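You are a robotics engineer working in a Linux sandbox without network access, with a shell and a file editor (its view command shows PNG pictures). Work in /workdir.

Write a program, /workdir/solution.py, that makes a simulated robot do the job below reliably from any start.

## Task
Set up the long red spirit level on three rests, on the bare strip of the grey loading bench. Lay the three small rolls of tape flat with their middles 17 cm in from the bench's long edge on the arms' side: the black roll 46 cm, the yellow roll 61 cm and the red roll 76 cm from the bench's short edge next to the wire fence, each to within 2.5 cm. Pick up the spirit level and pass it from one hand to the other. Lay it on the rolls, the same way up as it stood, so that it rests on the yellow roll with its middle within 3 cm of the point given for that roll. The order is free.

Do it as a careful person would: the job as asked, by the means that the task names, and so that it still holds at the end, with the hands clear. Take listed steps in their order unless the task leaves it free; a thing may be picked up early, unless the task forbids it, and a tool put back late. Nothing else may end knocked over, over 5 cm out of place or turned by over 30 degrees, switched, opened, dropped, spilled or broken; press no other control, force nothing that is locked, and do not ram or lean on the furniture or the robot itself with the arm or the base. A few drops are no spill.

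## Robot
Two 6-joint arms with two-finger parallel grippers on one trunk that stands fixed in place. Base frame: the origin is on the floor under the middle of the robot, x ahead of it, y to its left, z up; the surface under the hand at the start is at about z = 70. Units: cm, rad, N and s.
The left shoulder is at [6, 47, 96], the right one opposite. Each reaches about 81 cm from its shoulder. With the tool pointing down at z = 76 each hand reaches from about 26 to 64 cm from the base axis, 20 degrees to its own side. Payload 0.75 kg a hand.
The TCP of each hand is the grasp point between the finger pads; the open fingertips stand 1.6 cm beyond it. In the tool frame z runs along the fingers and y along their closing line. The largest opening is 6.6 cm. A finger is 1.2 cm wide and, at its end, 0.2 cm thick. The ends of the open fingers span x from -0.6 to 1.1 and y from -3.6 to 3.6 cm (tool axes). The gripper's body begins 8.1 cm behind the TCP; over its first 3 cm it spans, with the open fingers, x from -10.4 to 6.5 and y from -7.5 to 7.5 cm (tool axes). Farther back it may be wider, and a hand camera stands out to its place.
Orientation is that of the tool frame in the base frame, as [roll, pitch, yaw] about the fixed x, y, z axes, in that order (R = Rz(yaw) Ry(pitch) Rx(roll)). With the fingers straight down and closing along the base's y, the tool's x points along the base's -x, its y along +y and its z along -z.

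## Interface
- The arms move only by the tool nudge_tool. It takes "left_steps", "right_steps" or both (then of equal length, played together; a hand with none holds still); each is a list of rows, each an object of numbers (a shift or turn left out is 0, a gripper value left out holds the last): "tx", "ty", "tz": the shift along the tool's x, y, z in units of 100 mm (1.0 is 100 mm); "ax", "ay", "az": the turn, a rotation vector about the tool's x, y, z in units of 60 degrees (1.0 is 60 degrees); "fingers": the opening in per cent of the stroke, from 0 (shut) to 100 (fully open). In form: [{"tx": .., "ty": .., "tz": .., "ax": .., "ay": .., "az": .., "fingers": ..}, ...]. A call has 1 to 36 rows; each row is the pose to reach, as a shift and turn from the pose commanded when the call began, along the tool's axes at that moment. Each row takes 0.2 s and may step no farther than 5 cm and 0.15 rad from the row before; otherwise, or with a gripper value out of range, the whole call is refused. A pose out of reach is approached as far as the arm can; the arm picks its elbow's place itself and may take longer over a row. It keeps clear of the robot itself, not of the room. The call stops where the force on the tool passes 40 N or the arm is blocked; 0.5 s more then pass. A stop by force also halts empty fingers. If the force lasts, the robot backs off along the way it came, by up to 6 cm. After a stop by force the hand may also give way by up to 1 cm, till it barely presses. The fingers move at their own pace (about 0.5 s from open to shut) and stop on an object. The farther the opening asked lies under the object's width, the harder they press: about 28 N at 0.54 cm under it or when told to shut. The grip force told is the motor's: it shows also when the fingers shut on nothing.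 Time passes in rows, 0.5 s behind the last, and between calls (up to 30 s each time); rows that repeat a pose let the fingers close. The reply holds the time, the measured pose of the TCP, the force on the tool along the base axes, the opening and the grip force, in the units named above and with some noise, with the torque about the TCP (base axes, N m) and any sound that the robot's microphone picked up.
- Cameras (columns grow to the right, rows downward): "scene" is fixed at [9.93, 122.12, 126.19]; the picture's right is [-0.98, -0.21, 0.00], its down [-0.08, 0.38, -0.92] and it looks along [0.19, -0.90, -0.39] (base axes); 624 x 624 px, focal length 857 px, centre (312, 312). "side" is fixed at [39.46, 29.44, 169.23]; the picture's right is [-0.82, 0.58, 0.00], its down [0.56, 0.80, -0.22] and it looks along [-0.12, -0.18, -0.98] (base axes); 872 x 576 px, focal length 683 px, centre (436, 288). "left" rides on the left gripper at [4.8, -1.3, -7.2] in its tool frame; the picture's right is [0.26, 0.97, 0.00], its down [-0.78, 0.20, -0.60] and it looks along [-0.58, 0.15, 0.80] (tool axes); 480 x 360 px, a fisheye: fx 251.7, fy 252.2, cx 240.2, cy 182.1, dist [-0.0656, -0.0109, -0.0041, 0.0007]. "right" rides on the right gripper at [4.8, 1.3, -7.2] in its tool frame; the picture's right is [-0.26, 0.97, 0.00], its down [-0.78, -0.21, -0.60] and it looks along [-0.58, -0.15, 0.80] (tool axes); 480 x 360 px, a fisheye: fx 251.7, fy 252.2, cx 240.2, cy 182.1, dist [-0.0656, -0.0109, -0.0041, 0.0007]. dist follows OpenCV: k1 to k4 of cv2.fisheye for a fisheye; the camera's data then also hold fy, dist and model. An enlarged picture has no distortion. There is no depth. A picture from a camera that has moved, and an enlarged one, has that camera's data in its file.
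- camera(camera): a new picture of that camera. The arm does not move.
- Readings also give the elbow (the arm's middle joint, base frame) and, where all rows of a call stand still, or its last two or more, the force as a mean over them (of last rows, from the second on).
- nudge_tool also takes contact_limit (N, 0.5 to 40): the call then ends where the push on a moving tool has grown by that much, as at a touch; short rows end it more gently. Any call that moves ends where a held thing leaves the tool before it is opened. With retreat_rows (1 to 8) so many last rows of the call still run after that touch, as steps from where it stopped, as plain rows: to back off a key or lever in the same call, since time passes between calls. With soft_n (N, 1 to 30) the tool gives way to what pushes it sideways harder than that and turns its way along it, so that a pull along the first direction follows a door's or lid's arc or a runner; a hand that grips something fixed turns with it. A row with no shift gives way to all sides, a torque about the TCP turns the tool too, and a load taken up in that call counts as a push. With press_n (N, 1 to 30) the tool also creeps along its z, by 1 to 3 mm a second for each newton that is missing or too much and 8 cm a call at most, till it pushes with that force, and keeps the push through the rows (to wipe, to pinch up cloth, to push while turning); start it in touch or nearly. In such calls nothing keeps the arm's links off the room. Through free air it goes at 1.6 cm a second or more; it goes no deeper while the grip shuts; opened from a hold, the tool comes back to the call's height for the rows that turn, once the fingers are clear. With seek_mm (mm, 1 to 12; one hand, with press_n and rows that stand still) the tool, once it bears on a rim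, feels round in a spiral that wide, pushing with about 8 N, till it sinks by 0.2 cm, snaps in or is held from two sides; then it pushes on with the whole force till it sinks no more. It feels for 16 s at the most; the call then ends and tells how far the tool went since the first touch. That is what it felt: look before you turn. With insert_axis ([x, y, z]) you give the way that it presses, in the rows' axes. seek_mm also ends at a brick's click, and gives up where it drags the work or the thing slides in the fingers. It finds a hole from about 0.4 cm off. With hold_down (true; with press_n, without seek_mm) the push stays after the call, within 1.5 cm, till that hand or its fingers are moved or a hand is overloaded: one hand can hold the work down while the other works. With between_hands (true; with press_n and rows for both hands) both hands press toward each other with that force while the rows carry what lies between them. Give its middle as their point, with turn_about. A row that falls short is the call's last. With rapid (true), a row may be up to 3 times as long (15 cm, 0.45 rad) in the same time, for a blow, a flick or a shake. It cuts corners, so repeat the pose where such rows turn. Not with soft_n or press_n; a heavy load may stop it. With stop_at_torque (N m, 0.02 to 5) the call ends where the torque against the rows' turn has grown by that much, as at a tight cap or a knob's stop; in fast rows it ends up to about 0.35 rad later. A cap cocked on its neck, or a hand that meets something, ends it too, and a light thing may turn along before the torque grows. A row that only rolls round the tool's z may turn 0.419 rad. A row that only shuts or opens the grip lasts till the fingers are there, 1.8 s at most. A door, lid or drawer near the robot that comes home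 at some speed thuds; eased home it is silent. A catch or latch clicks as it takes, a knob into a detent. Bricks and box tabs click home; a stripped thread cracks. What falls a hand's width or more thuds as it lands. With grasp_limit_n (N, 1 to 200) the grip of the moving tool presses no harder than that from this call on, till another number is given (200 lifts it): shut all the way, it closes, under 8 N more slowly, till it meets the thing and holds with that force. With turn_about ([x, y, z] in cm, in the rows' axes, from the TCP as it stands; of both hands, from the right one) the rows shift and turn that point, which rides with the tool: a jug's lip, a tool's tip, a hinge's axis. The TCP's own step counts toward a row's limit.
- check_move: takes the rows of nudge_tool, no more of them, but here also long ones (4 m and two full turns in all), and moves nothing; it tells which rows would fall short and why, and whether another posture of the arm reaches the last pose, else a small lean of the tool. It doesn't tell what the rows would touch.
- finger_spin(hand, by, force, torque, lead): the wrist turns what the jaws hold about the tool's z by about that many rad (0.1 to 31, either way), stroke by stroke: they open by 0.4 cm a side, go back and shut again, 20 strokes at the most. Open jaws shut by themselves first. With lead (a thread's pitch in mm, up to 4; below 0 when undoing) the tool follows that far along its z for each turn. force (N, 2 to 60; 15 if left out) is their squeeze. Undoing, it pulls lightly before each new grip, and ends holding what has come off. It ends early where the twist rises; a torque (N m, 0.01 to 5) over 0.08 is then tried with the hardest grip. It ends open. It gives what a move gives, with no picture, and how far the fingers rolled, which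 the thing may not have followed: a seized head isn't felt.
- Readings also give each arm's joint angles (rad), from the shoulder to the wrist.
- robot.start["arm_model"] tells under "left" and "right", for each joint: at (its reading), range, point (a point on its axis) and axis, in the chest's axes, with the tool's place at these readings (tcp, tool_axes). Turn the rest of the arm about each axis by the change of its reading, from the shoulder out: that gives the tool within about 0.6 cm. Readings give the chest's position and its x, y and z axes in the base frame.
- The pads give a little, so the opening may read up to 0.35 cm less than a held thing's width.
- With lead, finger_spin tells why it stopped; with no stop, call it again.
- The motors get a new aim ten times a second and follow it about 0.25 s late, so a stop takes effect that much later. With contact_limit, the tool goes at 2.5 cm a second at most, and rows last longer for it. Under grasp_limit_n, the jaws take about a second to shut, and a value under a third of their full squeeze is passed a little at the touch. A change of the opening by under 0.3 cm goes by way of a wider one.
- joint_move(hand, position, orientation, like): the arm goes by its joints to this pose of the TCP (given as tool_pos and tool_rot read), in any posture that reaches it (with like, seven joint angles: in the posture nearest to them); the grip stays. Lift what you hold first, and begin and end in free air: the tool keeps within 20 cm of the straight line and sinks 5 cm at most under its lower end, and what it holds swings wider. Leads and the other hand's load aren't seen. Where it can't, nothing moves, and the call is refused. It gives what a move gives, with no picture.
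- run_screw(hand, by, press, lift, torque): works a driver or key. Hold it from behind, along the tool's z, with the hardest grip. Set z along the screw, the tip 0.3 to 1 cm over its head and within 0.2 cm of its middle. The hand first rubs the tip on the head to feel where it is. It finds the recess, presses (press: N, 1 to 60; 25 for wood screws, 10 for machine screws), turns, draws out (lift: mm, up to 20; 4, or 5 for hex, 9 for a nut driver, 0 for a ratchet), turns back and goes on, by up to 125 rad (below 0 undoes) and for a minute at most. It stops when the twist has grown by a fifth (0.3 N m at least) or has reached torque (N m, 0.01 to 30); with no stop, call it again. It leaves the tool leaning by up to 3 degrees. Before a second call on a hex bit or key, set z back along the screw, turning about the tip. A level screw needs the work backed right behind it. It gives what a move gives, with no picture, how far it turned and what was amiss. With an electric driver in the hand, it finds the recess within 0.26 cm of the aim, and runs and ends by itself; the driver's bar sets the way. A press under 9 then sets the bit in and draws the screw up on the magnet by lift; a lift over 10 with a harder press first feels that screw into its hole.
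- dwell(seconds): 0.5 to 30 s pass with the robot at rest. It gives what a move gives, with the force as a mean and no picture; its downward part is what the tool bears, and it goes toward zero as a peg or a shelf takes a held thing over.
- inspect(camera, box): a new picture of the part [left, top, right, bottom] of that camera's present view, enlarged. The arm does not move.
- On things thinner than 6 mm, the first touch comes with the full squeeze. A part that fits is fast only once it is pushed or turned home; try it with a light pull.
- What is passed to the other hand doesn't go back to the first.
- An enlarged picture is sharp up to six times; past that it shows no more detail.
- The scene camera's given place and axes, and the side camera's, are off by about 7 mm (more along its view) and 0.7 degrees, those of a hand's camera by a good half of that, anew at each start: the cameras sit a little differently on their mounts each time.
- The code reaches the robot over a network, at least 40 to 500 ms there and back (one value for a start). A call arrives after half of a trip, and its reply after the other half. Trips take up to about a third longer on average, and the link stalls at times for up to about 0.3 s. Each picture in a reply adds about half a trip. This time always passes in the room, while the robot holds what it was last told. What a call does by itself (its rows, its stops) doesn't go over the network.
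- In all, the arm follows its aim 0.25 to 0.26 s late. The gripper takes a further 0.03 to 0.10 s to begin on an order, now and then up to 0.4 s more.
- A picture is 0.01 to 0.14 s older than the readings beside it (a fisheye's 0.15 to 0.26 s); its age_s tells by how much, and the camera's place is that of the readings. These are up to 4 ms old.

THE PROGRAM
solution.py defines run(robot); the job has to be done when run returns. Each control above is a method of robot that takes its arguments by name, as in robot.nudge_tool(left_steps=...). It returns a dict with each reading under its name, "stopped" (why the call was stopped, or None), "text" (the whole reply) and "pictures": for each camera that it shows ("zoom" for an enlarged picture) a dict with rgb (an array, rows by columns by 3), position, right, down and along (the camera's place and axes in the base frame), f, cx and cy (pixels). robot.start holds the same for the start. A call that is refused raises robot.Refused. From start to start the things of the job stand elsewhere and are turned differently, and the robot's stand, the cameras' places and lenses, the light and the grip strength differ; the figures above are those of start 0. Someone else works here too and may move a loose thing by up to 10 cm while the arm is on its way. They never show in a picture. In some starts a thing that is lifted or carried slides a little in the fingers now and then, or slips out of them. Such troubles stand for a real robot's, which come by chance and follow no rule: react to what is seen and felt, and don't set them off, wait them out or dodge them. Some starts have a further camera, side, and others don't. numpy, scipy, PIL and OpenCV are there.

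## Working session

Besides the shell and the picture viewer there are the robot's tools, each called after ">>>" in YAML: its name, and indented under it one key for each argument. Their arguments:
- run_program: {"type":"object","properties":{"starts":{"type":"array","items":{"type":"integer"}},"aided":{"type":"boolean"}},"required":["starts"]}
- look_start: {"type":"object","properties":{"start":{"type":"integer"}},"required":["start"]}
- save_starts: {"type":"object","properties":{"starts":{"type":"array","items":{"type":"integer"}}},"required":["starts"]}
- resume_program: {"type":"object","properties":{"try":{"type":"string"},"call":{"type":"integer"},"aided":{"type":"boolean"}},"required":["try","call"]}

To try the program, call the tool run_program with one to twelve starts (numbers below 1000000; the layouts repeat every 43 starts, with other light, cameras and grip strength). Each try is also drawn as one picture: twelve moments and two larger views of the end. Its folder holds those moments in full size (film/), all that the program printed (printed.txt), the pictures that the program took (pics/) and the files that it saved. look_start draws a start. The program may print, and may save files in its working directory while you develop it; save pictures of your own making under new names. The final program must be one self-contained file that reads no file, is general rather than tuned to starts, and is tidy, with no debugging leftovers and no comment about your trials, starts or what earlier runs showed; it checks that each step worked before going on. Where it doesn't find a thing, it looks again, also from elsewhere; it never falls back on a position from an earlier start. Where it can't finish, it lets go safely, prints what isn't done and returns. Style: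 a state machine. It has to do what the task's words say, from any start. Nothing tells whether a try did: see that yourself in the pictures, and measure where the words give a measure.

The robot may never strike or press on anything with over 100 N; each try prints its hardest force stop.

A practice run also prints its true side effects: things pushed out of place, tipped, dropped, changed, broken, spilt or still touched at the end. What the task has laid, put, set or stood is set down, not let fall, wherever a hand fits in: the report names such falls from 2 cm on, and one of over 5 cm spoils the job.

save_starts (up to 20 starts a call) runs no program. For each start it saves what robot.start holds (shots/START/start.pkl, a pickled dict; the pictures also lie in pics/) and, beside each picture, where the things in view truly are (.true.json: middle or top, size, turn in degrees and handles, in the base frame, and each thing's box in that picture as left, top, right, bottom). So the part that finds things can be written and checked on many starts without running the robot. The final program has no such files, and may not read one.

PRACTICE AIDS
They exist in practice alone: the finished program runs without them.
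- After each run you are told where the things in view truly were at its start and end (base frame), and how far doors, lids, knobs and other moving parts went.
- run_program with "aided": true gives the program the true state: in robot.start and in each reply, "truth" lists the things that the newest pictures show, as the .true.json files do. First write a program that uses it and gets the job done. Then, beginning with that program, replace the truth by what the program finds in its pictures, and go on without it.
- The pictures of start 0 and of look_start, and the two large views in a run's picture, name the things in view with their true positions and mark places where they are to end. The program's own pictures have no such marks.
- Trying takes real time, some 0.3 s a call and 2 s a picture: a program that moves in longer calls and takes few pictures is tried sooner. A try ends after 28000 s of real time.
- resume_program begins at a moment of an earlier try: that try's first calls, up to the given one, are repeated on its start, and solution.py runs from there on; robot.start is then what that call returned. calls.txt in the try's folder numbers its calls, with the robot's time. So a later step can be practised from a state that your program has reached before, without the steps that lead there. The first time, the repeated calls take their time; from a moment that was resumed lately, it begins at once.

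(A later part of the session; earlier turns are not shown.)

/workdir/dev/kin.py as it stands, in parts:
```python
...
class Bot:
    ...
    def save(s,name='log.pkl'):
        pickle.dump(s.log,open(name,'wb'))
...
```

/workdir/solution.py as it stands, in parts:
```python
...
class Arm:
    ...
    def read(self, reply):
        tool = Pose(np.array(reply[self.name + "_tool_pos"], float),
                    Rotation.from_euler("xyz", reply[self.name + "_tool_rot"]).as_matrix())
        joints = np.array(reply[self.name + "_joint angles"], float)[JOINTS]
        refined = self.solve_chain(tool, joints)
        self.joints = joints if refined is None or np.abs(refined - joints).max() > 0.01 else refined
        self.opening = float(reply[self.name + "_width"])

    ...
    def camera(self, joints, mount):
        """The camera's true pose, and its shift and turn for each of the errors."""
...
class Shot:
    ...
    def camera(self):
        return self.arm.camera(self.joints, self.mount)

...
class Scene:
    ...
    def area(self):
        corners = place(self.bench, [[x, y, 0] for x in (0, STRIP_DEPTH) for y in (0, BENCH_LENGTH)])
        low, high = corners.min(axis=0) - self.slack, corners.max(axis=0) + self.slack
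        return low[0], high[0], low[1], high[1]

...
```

```bash
cd /workdir && cut -c1-260 runs/007_start2/notes.txt
```

```text
[30] t31 SURVEY -> CHOOSE bench[ 35.5  -60.67  70.  ] 0.12 edges[10, 2] b[ 56.8 -32.1  70. ] y[48.5 -2.5 70. ] r[48. 21. 70.] l[36.9 -3.5 72.6] left[ 0.5  0.  -0.  -1.8 -0.8 -2.4] right[-1.1 -0.2 -0.1  3.5 -0.7  0.4] T[47.8,20.8,70.9] T[56.4,-32.3,70.9] T[48.2
[30] t31 CHOOSE -> PICK black right lean0.10 h16>35 from[ 56.8 -32.1  70. ] to[ 52.4 -14.6  70. ] merit6.6 
[33]    look right b[ 56.9 -32.1  70. ]  [] | T[47.8,20.8,70.9] T[56.4,-32.3,70.9] T[48.2,-2.7,70.9] L[36.5,-3.6,72.6] y90.0 t0
[37]    settle [-0.13 -0.07 -0.  ] strain [0.45 0.21 1.25]
[40]    settle [-0.03 -0.04 -0.13] strain [0.06 0.13 0.27]
[41] t63 PICK -> CARRY w1.35 F33.4 held[ 56.7 -32.2  69.7] T[47.8,20.8,70.9] T[56.2,-32.4,71.0] T[48.2,-2.7,70.9] L[36.5,-3.6,72.6] y90.0 t0
[43]    settle [-0.09 -0.11 -0.09] strain [0.14 0.04 0.7 ]
[44] t69 CARRY -> LAY w1.35 F32.9 held[ 52.7 -14.7  72.5] T[47.8,20.8,70.9] T[52.2,-15.0,73.8] tilt1 T[48.2,-2.7,70.9] L[36.5,-3.6,72.6] y90.0 t0
[45]    settle [ 0.08 -0.04  0.08] strain [-0.13  0.25  0.4 ]
[46]    settle [-0.04  0.09  0.07] strain [0.01 0.36 0.42]
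[52]    look right b[ 52.6 -14.6  70. ] y[48.6 -2.4 70. ]  [] | T[47.8,20.8,70.9] T[52.2,-14.9,70.9] T[48.2,-2.7,70.9] L[36.5,-3.6,72.6] y90.0 t0
[52] t79 LAY -> CHOOSE  T[47.8,20.8,70.9] T[52.2,-14.9,70.9] T[48.2,-2.7,70.9] L[36.5,-3.6,72.6] y90.0 t0
[52] t79 CHOOSE -> PICK red left lean0.10 h-32>-34 from[48.1 21.1 70. ] to[52.4 15.3 70. ] merit6.6 
[56]    look left r[48.1 21.1 70. ]  [] | T[47.8,20.8,70.9] T[52.2,-14.9,70.9] T[48.2,-2.7,70.9] L[36.5,-3.6,72.6] y90.0 t0
[57]    settle [-0.06  0.1  -0.11] strain [ 0.24 -0.03  0.19]
[58]    settle [ 0.09  0.03 -0.09] strain [ 0.21 -0.1   0.18]
[59] t94 PICK -> CARRY w1.34 F33.4 held[48.3 21.1 69.9] T[47.9,20.8,71.0] T[52.2,-14.9,70.9] T[48.2,-2.7,70.9] L[36.5,-3.6,72.6] y90.0 t0
[61]    settle [-0.15  0.05 -0.03] strain [ 0.24 -0.16  0.88]
[62] t99 CARRY -> LAY w1.34 F32.7 held[52.5 15.2 72.9] T[52.1,14.9,73.9] tilt1 T[52.2,-14.9,70.9] T[48.2,-2.7,70.9] L[36.5,-3.6,72.6] y90.0 t0
[63]    settle [0.22 0.06 0.04] strain [ 0.13 -0.16  0.33]
[64]    settle [0.19 0.07 0.08] strain [ 0.11 -0.34  0.33]
[70]    look left r[52.5 15.3 70. ]  [] | T[52.2,15.1,70.9] T[52.2,-14.9,70.9] T[48.2,-2.7,70.9] L[36.5,-3.6,72.6] y90.0 t0
[70] t109 LAY -> CHOOSE  T[52.2,15.1,70.9] T[52.2,-14.9,70.9] T[48.2,-2.7,70.9] L[36.5,-3.6,72.6] y90.0 t0
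[70] t109 CHOOSE -> PICK yellow left lean0.55 h-49>-34 from[48.6 -2.5 70. ] to[52.4  0.3 70. ] merit6.6 
[73]    look left b[ 52.6 -14.7  70. ] y[48.6 -2.5 70. ]  [] | T[52.2,15.1,70.9] T[52.2,-14.9,70.9] T[48.2,-2.7,70.9] L[36.5,-3.6,72.6] y90.0 t0
[76]    settle [ 0.   -0.07  0.04] strain [-0.05 -0.35  0.51]
[77]    settle [ 0.12 -0.08  0.13] strain [-0.15 -0.46  0.53]
[78] t121 PICK -> CARRY w1.62 F33.3 held[48.6 -2.6 70.1] T[52.2,15.1,70.9] T[52.2,-14.9,70.9] T[48.3,-2.9,71.0] tilt1 L[36.5,-3.6,72.6] y90.0 t0
[80]    settle [-0.08  0.05  0.09] strain [ 0.28 -0.29  1.32]
[81] t126 CARRY -> LAY w1.59 F33.2 held[52.9 -0.1 73.5] T[52.2,15.1,70.9] T[52.2,-14.9,70.9] T[52.5,-0.3,74.4] tilt2 L[36.5,-3.6,72.6] y90.0 t0
[83]    settle [-0.03  0.01 -0.05] strain [ 0.01 -0.02  0.1 ]
[87]    settle [ 0.08 -0.05  0.22] strain [-0.36  0.39 -0.48]
[93]    look left y[51.7  0.8 70. ] r[52.6 15.4 70. ]  [] | T[52.2,15.1,70.9] T[52.2,-14.9,70.9] T[51.3,0.5,70.9] L[36.5,-3.6,72.6] y90.0 t0
[93] t140 LAY -> CHOOSE  T[52.2,15.1,70.9] T[52.2,-14.9,70.9] T[51.3,0.5,70.9] L[36.5,-3.6,72.6] y90.0 t0
[93] t140 CHOOSE -> PICK level right lean0.50 h90>90 from[36.9 -3.5 72.6] to[43.   0.1 77.1] merit6.6 
[97]    look right b[ 52.5 -14.5  70. ] r[52.5 15.3 70. ] l[36.9 -3.2 72.5] yaw90.0 tip0.0 [] | T[52.2,15.1,70.9] T[52.2,-14.9,70.9] T[51.3,0.5,70.9] L[36.5,-3.6,72.6] y90.0 t0
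[98]    settle [-0.01 -0.09 -0.13] strain [-0.36  0.31  0.69]
[99]    settle [ 0.1   0.14 -0.02] strain [-0.24  0.37  0.72]
[101]    look right b[ 52.6 -14.5  70. ] l[36.8 -1.9 72.5] yaw90.1 tip0.0 [] | T[52.2,15.1,70.9] T[52.2,-14.9,70.9] T[51.3,0.5,70.9] L[36.5,-3.6,72.6] y90.0 t0
[102] t157 PICK -> CHOOSE w5.19 F0.1 held[36.8 -7.4 79.3] T[52.2,15.1,70.9] T[52.2,-14.9,70.9] T[51.3,0.5,70.9] L[36.5,-3.6,72.6] y90.0 t0
[102] t157 CHOOSE -> PICK level right lean0.50 h90>90 from[36.8 -1.9 72.5] to[42.9  0.  77.1] merit6.6 
[105]    look right b[ 52.5 -14.5  70. ] r[52.5 15.3 70. ] l[36.8 -3.3 72.5] yaw90.0 tip0.0 [] | T[52.2,15.1,70.9] T[52.2,-14.9,70.9] T[51.3,0.5,70.9] L[36.5,-3.6,72.6] y90.0 t0
[106]    settle [-0.01 -0.01  0.08] strain [-0.27  0.58  0.94]
[108]    look right b[ 52.5 -14.5  70. ] l[36.8 -1.6 72.5] yaw90.1 tip0.0 [] | T[52.2,15.1,70.9] T[52.2,-14.9,70.9] T[51.3,0.5,70.9] L[36.5,-3.6,72.6] y90.0 t0
[109]    settle [0.03 0.09 0.05] strain [-0.25  0.51  0.91]
[110]    settle [0.1  0.03 0.12] strain [-0.28  0.54  0.82]
[111] t168 PICK -> CARRY w2.18 F33.2 held[36.9 -1.5 72.5] T[52.2,15.1,70.9] T[52.2,-14.9,70.9] T[51.3,0.5,70.9] L[36.6,-3.5,72.6] y90.0 t0
[113]    settle [-0.23 -0.11 -0.05] strain [0.47 0.37 1.17]
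[116]    follow right [43.81  2.22 77.19] shift [ 2.2  -0.63 -0.57] turn [ 0.   -0.13 -0.14] | T[52.2,15.1,70.9] T[52.2,-14.9,70.9] T[51.3,0.5,70.9] L[42.9,-2.1,77.8] y90.0 t1
[118]    settle [-0.04 -0.17  0.  ] strain [0.52 0.56 1.47]
[118] t177 CARRY -> PASS w2.18 F32.8 held[42.8 -0.1 77.1] T[52.2,15.1,70.9] T[52.2,-14.9,70.9] T[51.3,0.5,70.9] L[42.0,-4.4,77.8] y91.0 t0
[121]    follow left [42.4  -4.17 78.07] shift [-4.13  0.51  0.79] turn [0.   0.53 0.02] | T[52.2,15.1,70.9] T[52.2,-14.9,70.9] T[51.3,0.5,70.9] L[42.1,-4.3,78.0] y91.0 t0
[122]    settle [ 0.15 -0.04  0.05] strain [-0.28 -0.56  0.76]
[127]    settle [ 0.02  0.08 -0.15] strain [-0.35 -0.46  1.51]
[134] follow_level TROUBLE the left hand's camera doesn't show the level where it is held
[134] hand_over TROUBLE the left hand's camera doesn't show the level where it is held
[135]    settle [0.01 0.   0.02] strain [ 0. -0.  0.]
[137]    settle [-0.14  0.01 -0.1 ] strain [ 0.35 -0.07  0.16]
[139]    settle [ 0.   -0.14 -0.15] strain [0.45 0.06 0.1 ]
[145]    look left y[51.6  0.7 70. ] l[52.1  0.2 74.5] yaw90.2 tip0.0 [0] | T[52.2,15.1,70.9] T[52.2,-14.9,70.9] T[51.3,0.5,70.9] L[51.9,0.1,74.5] y90.0 t0
[145] t213 RECOVER -> CHOOSE  T[52.2,15.1,70.9] T[52.2,-14.9,70.9] T[51.3,0.5,70.9] L[51.9,0.1,74.5] y90.0 t0
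[145] t213 CHOOSE -> CHECK  
[145] t213 CHECK -> CHOOSE  T[52.2,15.1,70.9] T[52.2,-14.9,70.9] T[51.3,0.5,70.9] L[51.9,0.1,74.5] y90.0 t0
[145] t213 CHOOSE -> FIND  
[149]    look left y[51.5  0.9 70. ] r[52.5 15.4 70. ] l[52.1  0.6 74.5] yaw90.6 tip0.0 [0] | T[52.2,15.1,70.9] T[52.2,-14.9,70.9] T[51.3,0.5,70.9] L[51.9,0.1,74.5] y90.0 t0
[149] t223 FIND -> CHOOSE  T[52.2,15.1,70.9] T[52.2,-14.9,70.9] T[51.3,0.5,70.9] L[51.9,0.1,74.5] y90.0 t0
[149] t223 CHOOSE -> FIND  
[153]    look right l[52.   0.3 74.5] yaw90.9 tip0.0 [0] | T[52.2,15.1,70.9] T[52.2,-14.9,70.9] T[51.3,0.5,70.9] L[51.9,0.1,74.5] y90.0 t0
[156]    look right b[ 52.5 -14.5  70. ]  [0] | T[52.2,15.1,70.9] T[52.2,-14.9,70.9] T[51.3,0.5,70.9] L[51.9,0.1,74.5] y90.0 t0
[156] t236 FIND -> CHOOSE  T[52.2,15.1,70.9] T[52.2,-14.9,70.9] T[51.3,0.5,70.9] L[51.9,0.1,74.5] y90.0 t0
[156] t236 CHOOSE -> FINISH  
[157] t241 FINISH -> END bench[ 35.48 -60.73  70.  ] 0.09 edges[14, 2] b[ 52.5 -14.5  70. ] y[51.5  0.9 70. ] r[52.5 15.4 70. ] l[52.   0.3 74.5] left[ 0.4  0.2 -0.1 -1.8 -1.  -2.5] right[-0.9 -0.2  0.1  3.4 -1.   0.5] T[52.2,15.1,70.9] T[52.2,-14.9,70.9] T[51
```

View /workdir/runs/007_start2/film.png

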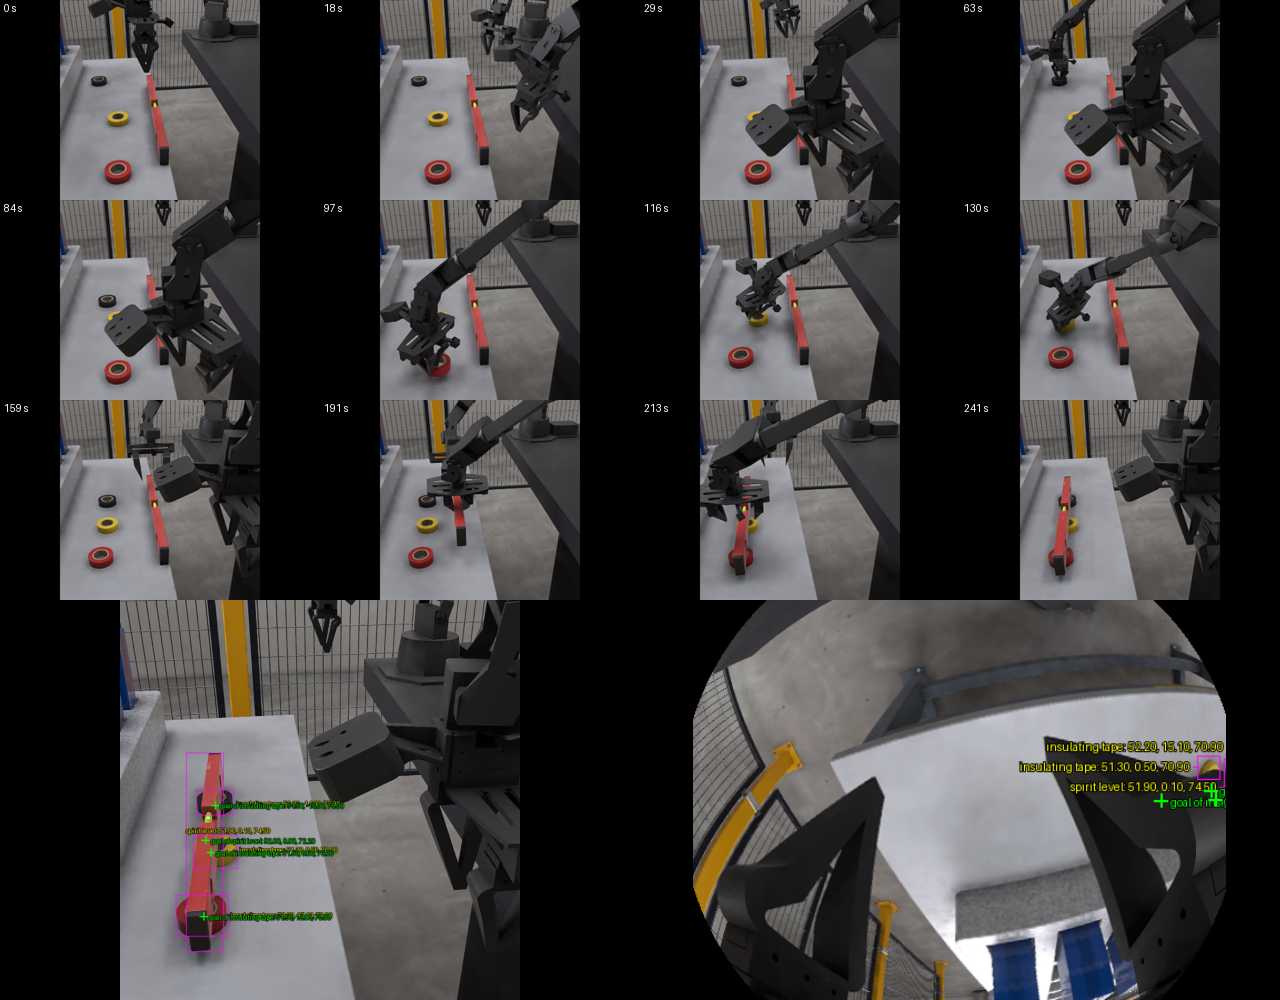

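```bash
cd /workdir && cat > dev/pics.py <<'E'
import sys,pickle,cv2,numpy as np
from PIL import Image
run=sys.argv[1]; log=pickle.load(open(f'runs/{run}/log.pkl','rb')); idx=list(map(int,sys.argv[2:])); T=[]
for i in idx:
    while not log[i][2]['pictures']: i-=1
    for c,p in log[i][2]['pictures'].items():
        im=cv2.resize(cv2.imdecode(p['rgb'],1),(560,420)); cv2.putText(im,f'{i} {c}',(4,16),0,0.6,(255,255,0),1); T.append(im)
while len(T)%3: T.append(0*T[0])
Image.fromarray(np.vstack([np.hstack(T[i:i+3]) for i in range(0,len(T),3)])).save('my/pics.png')
E
python3 dev/pics.py 007_start2 97 101 116 121 134 153; grep -E "follow|PICK|TROUBLE|RECOV|CHOOSE ->" runs/007_start3/notes.txt | sed -E 's/T\[[^]]*\] ?//g' | cut -c1-170 | sed -n 7,70p
```

```text
[85] t136 CHOOSE -> PICK level left lean0.50 h-89>-90 from[30.8 19.2 72.5] to[37.1  0.3 77.1] merit6.6 
[94] t149 PICK -> CHOOSE w5.20 F0.2 held[30.7 23.1 79.4] L[31.2,18.8,72.6] y90.0 t0
[94] t149 CHOOSE -> PICK level left lean0.50 h-90>-90 from[30.6 17.4 72.6] to[37.1  0.3 77.1] merit6.6 
[107] t165 PICK -> CARRY w2.17 F26.9 held[30.8 17.6 72.6] L[31.4,18.7,72.6] y90.0 t1
[112]    follow left [37.05  1.46 77.5 ] shift [1.19 0.   0.18] turn [-0.    0.44  0.03] | L[37.6,1.3,77.4] y90.0 t0
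[116]    follow right [37.46  3.24 75.79] shift [ 2.98 -0.39 -1.16] turn [-0.   -1.12  0.61] | L[37.6,0.1,76.9] y90.0 t1
[116] hand_over TROUBLE the hands would be too near each other on the level
[130] t199 RECOVER -> CHOOSE  L[31.1,17.1,72.6] y90.0 t0
[130] t199 CHOOSE -> PICK level left lean0.50 h-90>-90 from[30.4 16.7 72.6] to[37.1  0.2 77.1] merit6.6 
[141] t217 PICK -> CARRY w2.16 F27.3 held[30.4 16.  72.5] L[31.1,17.1,72.6] y90.0 t0
[146] follow_level TROUBLE the left hand's camera doesn't show the level where it is held
[146] carry TROUBLE the left hand's camera doesn't show the level where it is held
[158] t241 RECOVER -> CHOOSE  L[31.0,16.9,72.6] y90.0 t0
[158] t241 CHOOSE -> PICK level left lean0.50 h-89>-90 from[30.3 16.6 72.6] to[37.1  0.2 77.1] merit6.6 
[167] t253 PICK -> CARRY w2.18 F27.3 held[30.4 15.7 72.4] L[31.0,16.9,72.6] y90.0 t0
[172]    follow left [37.34  0.42 77.46] shift [-0.07 -0.09  0.31] turn [0.   0.82 0.13] | L[37.8,1.7,77.4] y90.0 t1
[175]    follow right [37.52  3.8  76.86] shift [ 3.48 -0.18 -0.59] turn [ 0.   -0.06 -0.  ] | L[37.8,1.6,77.4] y90.0 t1
[175] hand_over TROUBLE the hands would be too near each other on the level
[190] t287 RECOVER -> CHOOSE  L[30.8,16.9,72.6] y90.0 t0
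[190] t287 CHOOSE -> PICK level left lean0.50 h-90>-90 from[30.2 16.4 72.6] to[37.1  0.2 77.1] merit6.6 
[201] t305 PICK -> CARRY w2.19 F27.2 held[30.3 15.7 72.5] L[31.0,16.9,72.6] y90.0 t0
[206]    follow left [37.5  -0.99 77.38] shift [-1.41 -0.16  0.16] turn [0.   0.61 0.21] | L[37.9,1.6,77.4] y90.0 t0
[211]    follow right [37.3   3.77 76.77] shift [ 3.57 -0.18 -0.45] turn [-0.   -0.79  0.04] | L[37.6,2.7,77.2] y90.0 t0
[211] hand_over TROUBLE the hands would be too near each other on the level
[226] t340 RECOVER -> CHOOSE  L[30.7,17.9,72.6] y90.0 t0
[226] t340 CHOOSE -> PICK level left lean0.50 h-90>-90 from[30.1 17.4 72.6] to[37.2  0.2 77.1] merit6.6 
[238] t359 PICK -> CARRY w2.19 F26.8 held[30.1 16.6 72.4] L[30.7,17.8,72.6] y90.0 t0
[243]    follow left [37.17 -0.67 77.56] shift [-1.15 -0.15  0.26] turn [0.   0.46 0.31] | L[37.6,1.6,77.5] y90.0 t0
[247]    follow right [37.27  3.2  76.67] shift [ 2.94 -0.09 -0.37] turn [-0.   -0.64 -0.11] | L[37.6,2.6,77.0] y90.0 t1
[260] follow_level TROUBLE the right hand's camera doesn't show the level where it is held
[260] hand_over TROUBLE the right hand's camera doesn't show the level where it is held
[273] t409 RECOVER -> CHOOSE  L[47.4,5.1,74.5] y89.0 t0
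[273] t409 CHOOSE -> PICK level right lean0.50 h89>90 from[47.1  5.3 74.4] to[35.5  5.3 72.6] merit6.6 
[284] t427 PICK -> CARRY w2.15 F27.2 held[46.9  5.9 74.4] L[47.5,5.1,74.5] y90.0 t0
[290] follow_level TROUBLE the right hand's camera doesn't show the level where it is held
[290] carry TROUBLE the right hand's camera doesn't show the level where it is held
[303] t452 RECOVER -> CHOOSE  L[47.8,5.8,74.5] y89.0 t0
[303] t452 CHOOSE -> PICK level right lean0.50 h89>90 from[47.3  6.2 74.4] to[35.5  5.3 72.6] merit6.6 
[317] t471 PICK -> CARRY w2.16 F27.4 held[47.4  6.7 74.5] L[48.0,5.8,74.5] y89.0 t0
[323]    follow right [36.48 -7.73 77.14] shift [-13.1   -0.9    0.53] turn [-0.13  9.03 -0.29] | L[36.1,4.4,75.9] y90.0 t9
[334] t496 CHOOSE -> PICK red left lean0.10 h-30>-33 from[51.5 20.6 70. ] to[46.5 20.3 70. ] merit6.6 
[341] pick TROUBLE something is in the left hand's way
[347] t518 RECOVER -> CHOOSE  L[35.4,17.3,72.6] y91.0 t0
[347] t518 CHOOSE -> PICK red left lean0.10 h-30>-33 from[51.9 20.7 70. ] to[46.5 20.3 70. ] merit6.6 
[354] t529 PICK -> CARRY w1.28 F26.6 held[52.2 20.5 70.1] tilt2 L[35.4,17.3,72.6] y91.0 t0
[371] t550 CHOOSE -> FINISH  
```

View /workdir/my/pics.png

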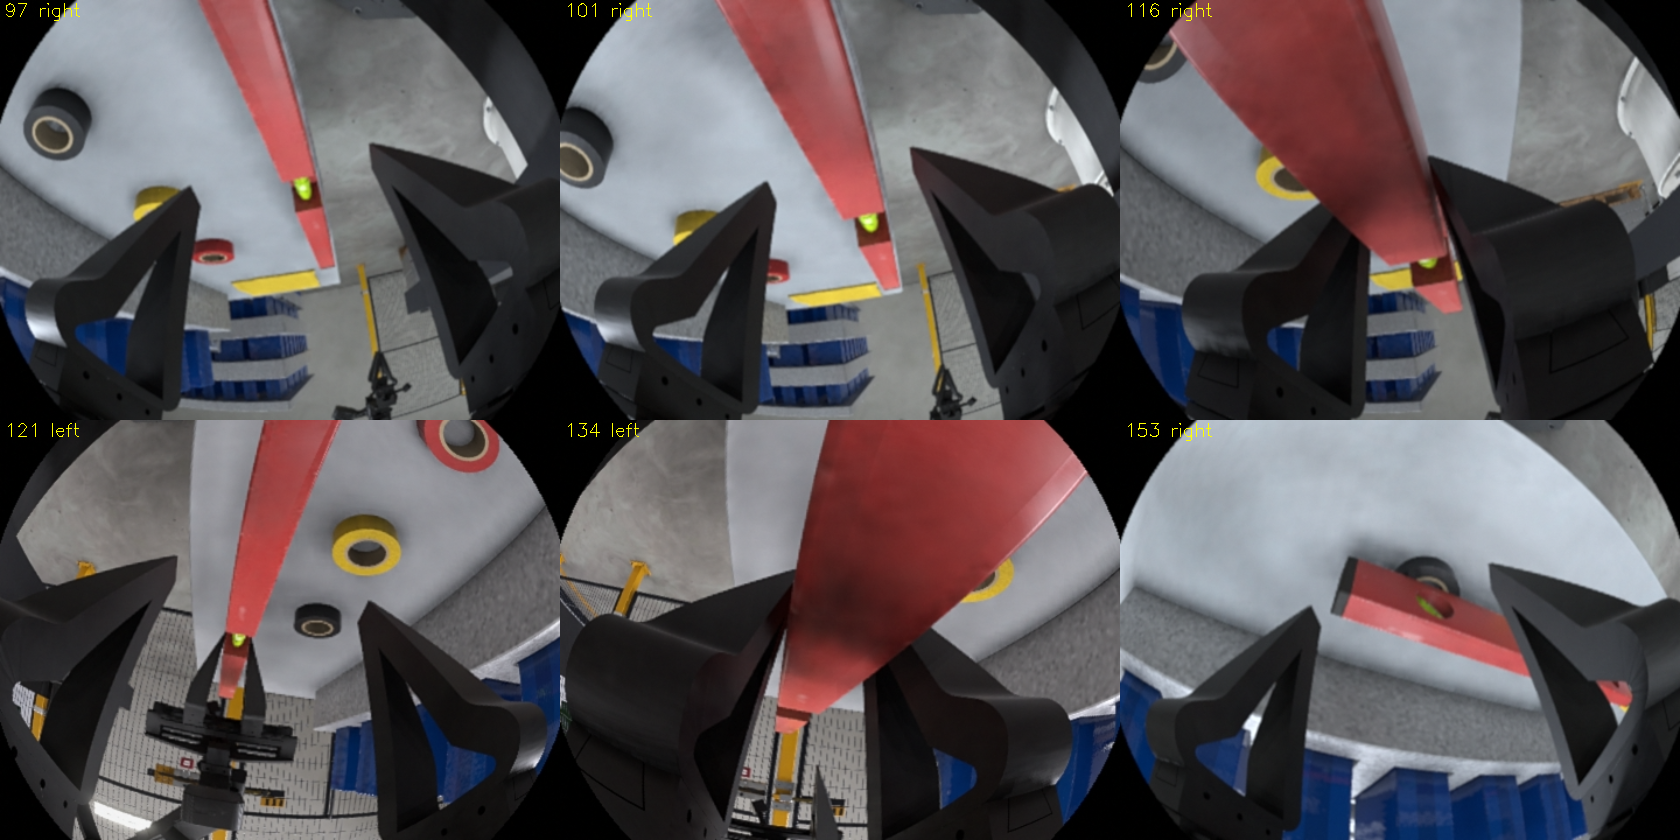

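```bash
cd /workdir && cp solution.py dev/sol_007.py && cat > dev/replay.py <<'E'
# replays a logged run through the program that made it, and stores every hand picture with its calibrated pose
import sys,pickle,os,cv2,numpy as np
def load(run):
    log=pickle.load(open(f'/workdir/runs/{run}/log.pkl','rb'))
    return log
class Replay:
    class Refused(Exception): pass
    def __init__(s,log): s.log=log; s.i=0; s.start=log[0][2]
    def __getattr__(s,name):
        def call(**k):
            s.i+=1
            if s.i>=len(s.log) or s.log[s.i][0]!=name: raise StopIteration(f'diverged at {s.i}')
            r=dict(s.log[s.i][2]); r['pictures']={c:{**p,'rgb':cv2.imdecode(p['rgb'],1)} for c,p in r['pictures'].items()}
            return r
        return call
if __name__=='__main__':
    g={}; exec(open(sys.argv[1]).read().split('# ---- development wrapper')[0],g)
    for run in sys.argv[2:]:
        log=load(run); r=Replay(log); job=g['Job'](r); out=[]; sc=job.scene
        shoot=sc.shoot; follow=sc.follow_level
        def sh(arm):
            s=shoot(arm); out.append(dict(i=r.i,arm=arm.name,shot=s,free=np.packbits(s.view.free>0),guess=None,opening=arm.opening,known=sc.level and tuple(sc.level),level_rests=list(sc.level_rests))); return s
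        def fo(arm,guess):
            try: return follow(arm,guess)
            finally: out[-1]['guess']=tuple(guess)
        sc.shoot=sh; sc.follow_level=fo
        try: job.run()
        except StopIteration as e: print(e)
        for o in out:
            s=o.pop('shot'); o['pose']=tuple(s.camera()[0]); o['pic']=log[o['i']][2]['pictures'][o['arm']]; o['truth']=log[o['i']][2].get('truth'); o['area']=sc.area(); o['bench']=tuple(sc.bench)
        pickle.dump(out,open(f'/workdir/runs/{run}/views.pkl','wb')); print(run,len(out))
E
time python3 dev/replay.py dev/sol_007.py 007_start2 007_start3 | tail -30; python3 dev/pics.py 007_start3 112 116 146 175 260 323
```

```text
PASS: the left hand's camera doesn't show the level where it is held
Done: the level rests on the three rolls.
007_start2 29
PASS: the hands would be too near each other on the level
CARRY: the left hand's camera doesn't show the level where it is held
PASS: the hands would be too near each other on the level
PASS: the hands would be too near each other on the level
PASS: the right hand's camera doesn't show the level where it is held
CARRY: the right hand's camera doesn't show the level where it is held
PICK: something is in the left hand's way
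No hand can make the next move.
Not done: the level is not in its place
007_start3 57
real	1m6.211s
user	1m2.223s
sys	0m2.503s
```

View /workdir/my/pics.png

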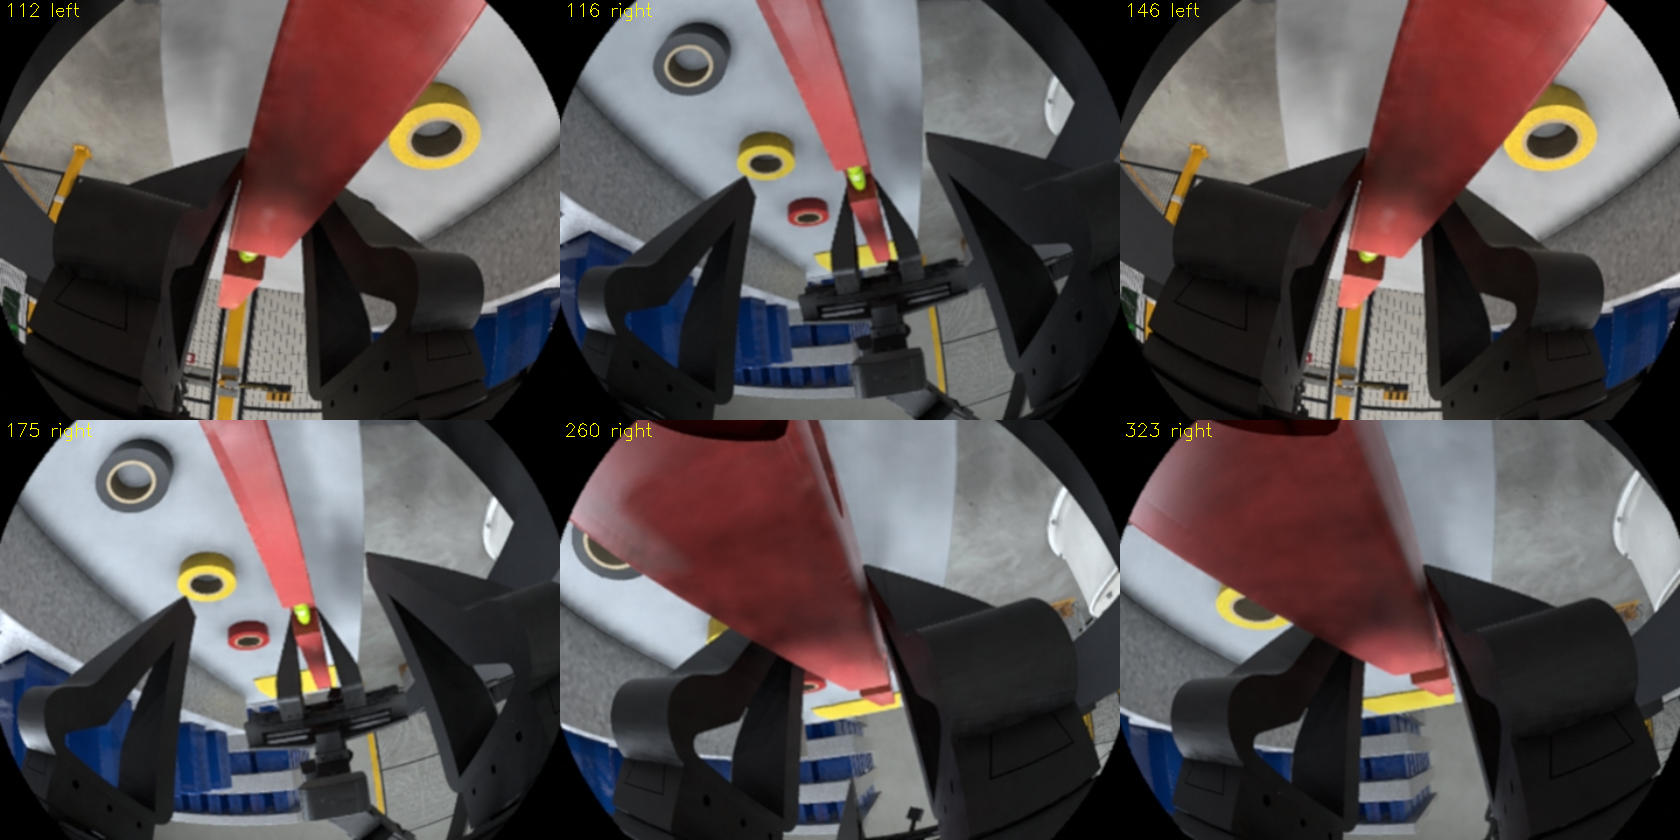

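```bash
cd /workdir && cat > dev/piv.py <<'E'
import sys,pickle,numpy as np
from scipy.spatial.transform import Rotation as R
for run in sys.argv[1:]:
    log=pickle.load(open(f'runs/{run}/log.pkl','rb')); line='';prev=None
    for i,(n,k,r) in enumerate(log):
        if 'left_width' not in r: continue
        lv=[t for t in r.get('truth',[]) if t['name']=='spirit level']
        hs=[h for h in('left','right') if 1.9<r[h+'_width']<2.4 and r[h+'_gripper_force']>10]
        if hs!=prev and line: print(line); line=''
        if hs and lv:
            lv=lv[0]
            if hs!=prev:
                line=f'{run} {i} '
                for h in hs:
                    tip=np.array(r[h+'_tool_pos'])+R.from_euler('xyz',r[h+'_tool_rot']).apply([0.3,0,1.6])
                    line+=f"{h} F{r[h+'_gripper_force']} off{tip[1]-lv['centre'][1]:.1f} depth{lv['centre'][2]+2.6-tip[2]:.1f} "
            line+=f" t{lv['tilt']}/{lv['foot_top_z'][0]-70:.1f}"
        prev=hs
E
python3 dev/piv.py 007_start2 007_start3 006_start4 006_start20; grep -h "right_gripper_force\|gripper" /dev/null; sed -n 1p runs/007_start3/notes.txt | cut -c1-250
```

```text
007_start2 111 right F33.2 off-3.5 depth3.2  t0/0.0 t1/0.7 t0/2.2 t1/4.9 t1/4.9 t1/4.4 t0/5.1 t0/5.3 t0/5.3 t0/5.4 t0/5.4 t0/5.5 t0/5.5 t0/5.5 t0/5.5
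007_start2 128 left F33.1 off8.6 depth2.9 right F33.2 off-3.6 depth3.3  t1/5.6 t1/5.6
007_start2 130 left F32.6 off8.6 depth2.8  t1/5.5 t1/5.5 t1/5.5 t1/5.5 t1/5.6 t1/3.9 t1/2.8 t1/1.8 t1/1.9 t0/1.9
007_start3 107 left F26.9 off4.4 depth2.7  t1/0.0 t0/1.7 t1/2.3 t0/4.7 t0/4.7 t1/3.9 t1/3.9 t1/3.9 t1/3.9 t1/1.9 t1/1.3 t1/0.0 t0/0.0 t0/0.0 t0/0.0 t0/0.0 t0/0.0
007_start3 141 left F27.3 off4.4 depth2.7  t0/0.0 t1/1.5 t1/1.9 t1/4.6 t1/4.6 t1/4.6 t0/2.0 t0/1.5 t1/0.0 t1/0.0 t0/0.0 t0/0.0
007_start3 167 left F27.3 off4.2 depth2.9  t0/0.0 t1/1.4 t0/2.3 t1/4.6 t1/4.6 t1/4.6 t1/4.6 t1/4.6 t1/1.8 t1/1.5 t1/0.9 t1/0.0 t0/0.0 t0/0.0 t0/0.0 t0/0.0 t0/0.0
007_start3 201 left F27.2 off4.2 depth2.7  t0/0.0 t0/1.6 t0/2.2 t0/4.6 t0/4.6 t1/3.2 t0/4.1 t0/4.5 t0/4.6 t0/4.7 t1/2.5 t1/1.6 t0/1.2 t1/0.0 t1/0.0 t0/0.0 t0/0.0 t0/0.0 t0/0.0
007_start3 238 left F26.8 off4.3 depth2.9  t0/0.0 t1/1.4 t0/2.2 t0/4.8 t0/4.8 t0/4.4 t1/4.2 t1/4.1 t1/4.1 t1/4.0 t1/4.0 t1/4.0 t1/3.9 t1/3.9
007_start3 254 left F26.7 off3.8 depth2.4 right F27.2 off-8.2 depth3.7  t1/3.8 t1/3.7
007_start3 256 right F27.3 off-8.2 depth2.5  t7/0.0 t7/0.0 t7/0.0 t7/0.0 t7/0.0 t9/0.0 t10/0.0 t6/0.0 t4/0.3 t1/1.4 t1/1.6 t1/1.7
007_start3 284 right F27.2 off-4.6 depth3.4  t0/1.9 t2/1.6 t6/0.0 t8/0.0 t8/0.0 t8/0.0 t8/0.0 t11/0.0 t6/0.0 t5/0.0 t1/1.4 t0/1.9 t0/1.9 t0/1.9
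007_start3 317 right F27.4 off-4.5 depth3.4  t0/1.9 t2/1.5 t6/0.0 t8/0.0 t8/0.0 t9/0.0 t5/3.4 t5/0.0 t4/0.0 t4/0.0 t1/0.0 t1/0.0
006_start4 24 right F33.2 off-3.8 depth2.6  t0/0.0 t1/1.9 t1/2.1 t1/0.2
006_start4 38 right F33.0 off-7.1 depth2.9  t0/0.0 t1/1.6 t1/1.9 t2/0.0
006_start4 50 right F33.3 off0.4 depth4.0  t0/0.0 t2/1.1 t1/1.5 t1/0.2
006_start4 66 right F32.7 off-3.9 depth2.7  t0/0.0 t1/1.8 t0/2.2 t1/0.0
006_start20 25 right F33.3 off-4.0 depth2.0  t0/0.0 t1/2.3 t1/2.5 t1/0.1
006_start20 38 right F33.1 off-6.6 depth2.7  t0/0.0 t1/1.6 t1/2.0 t1/0.3
006_start20 50 right F33.0 off0.3 depth3.7  t0/0.0 t1/1.2 t1/1.6 t2/1.0
006_start20 62 right F33.0 off-1.5 depth3.1  t0/0.0 t2/0.9 t1/1.5 t2/1.0
[30] t33 SURVEY -> CHOOSE bench[ 30.08 -55.74  70.  ] 0.47 edges[9, 2] b[ 40.  -27.3  70. ] y[40.5  2.7 70. ] r[42.6 28.  70. ] l[30.8 19.2 72.5] left[ 0.8 -0.1  0.5 -2.8  1.1 -1.1] right[-1.3  0.  -0.3  4.4  1.4 -2.6] T[43.3,27.5,70.9] T[40.2,-27.7,
```

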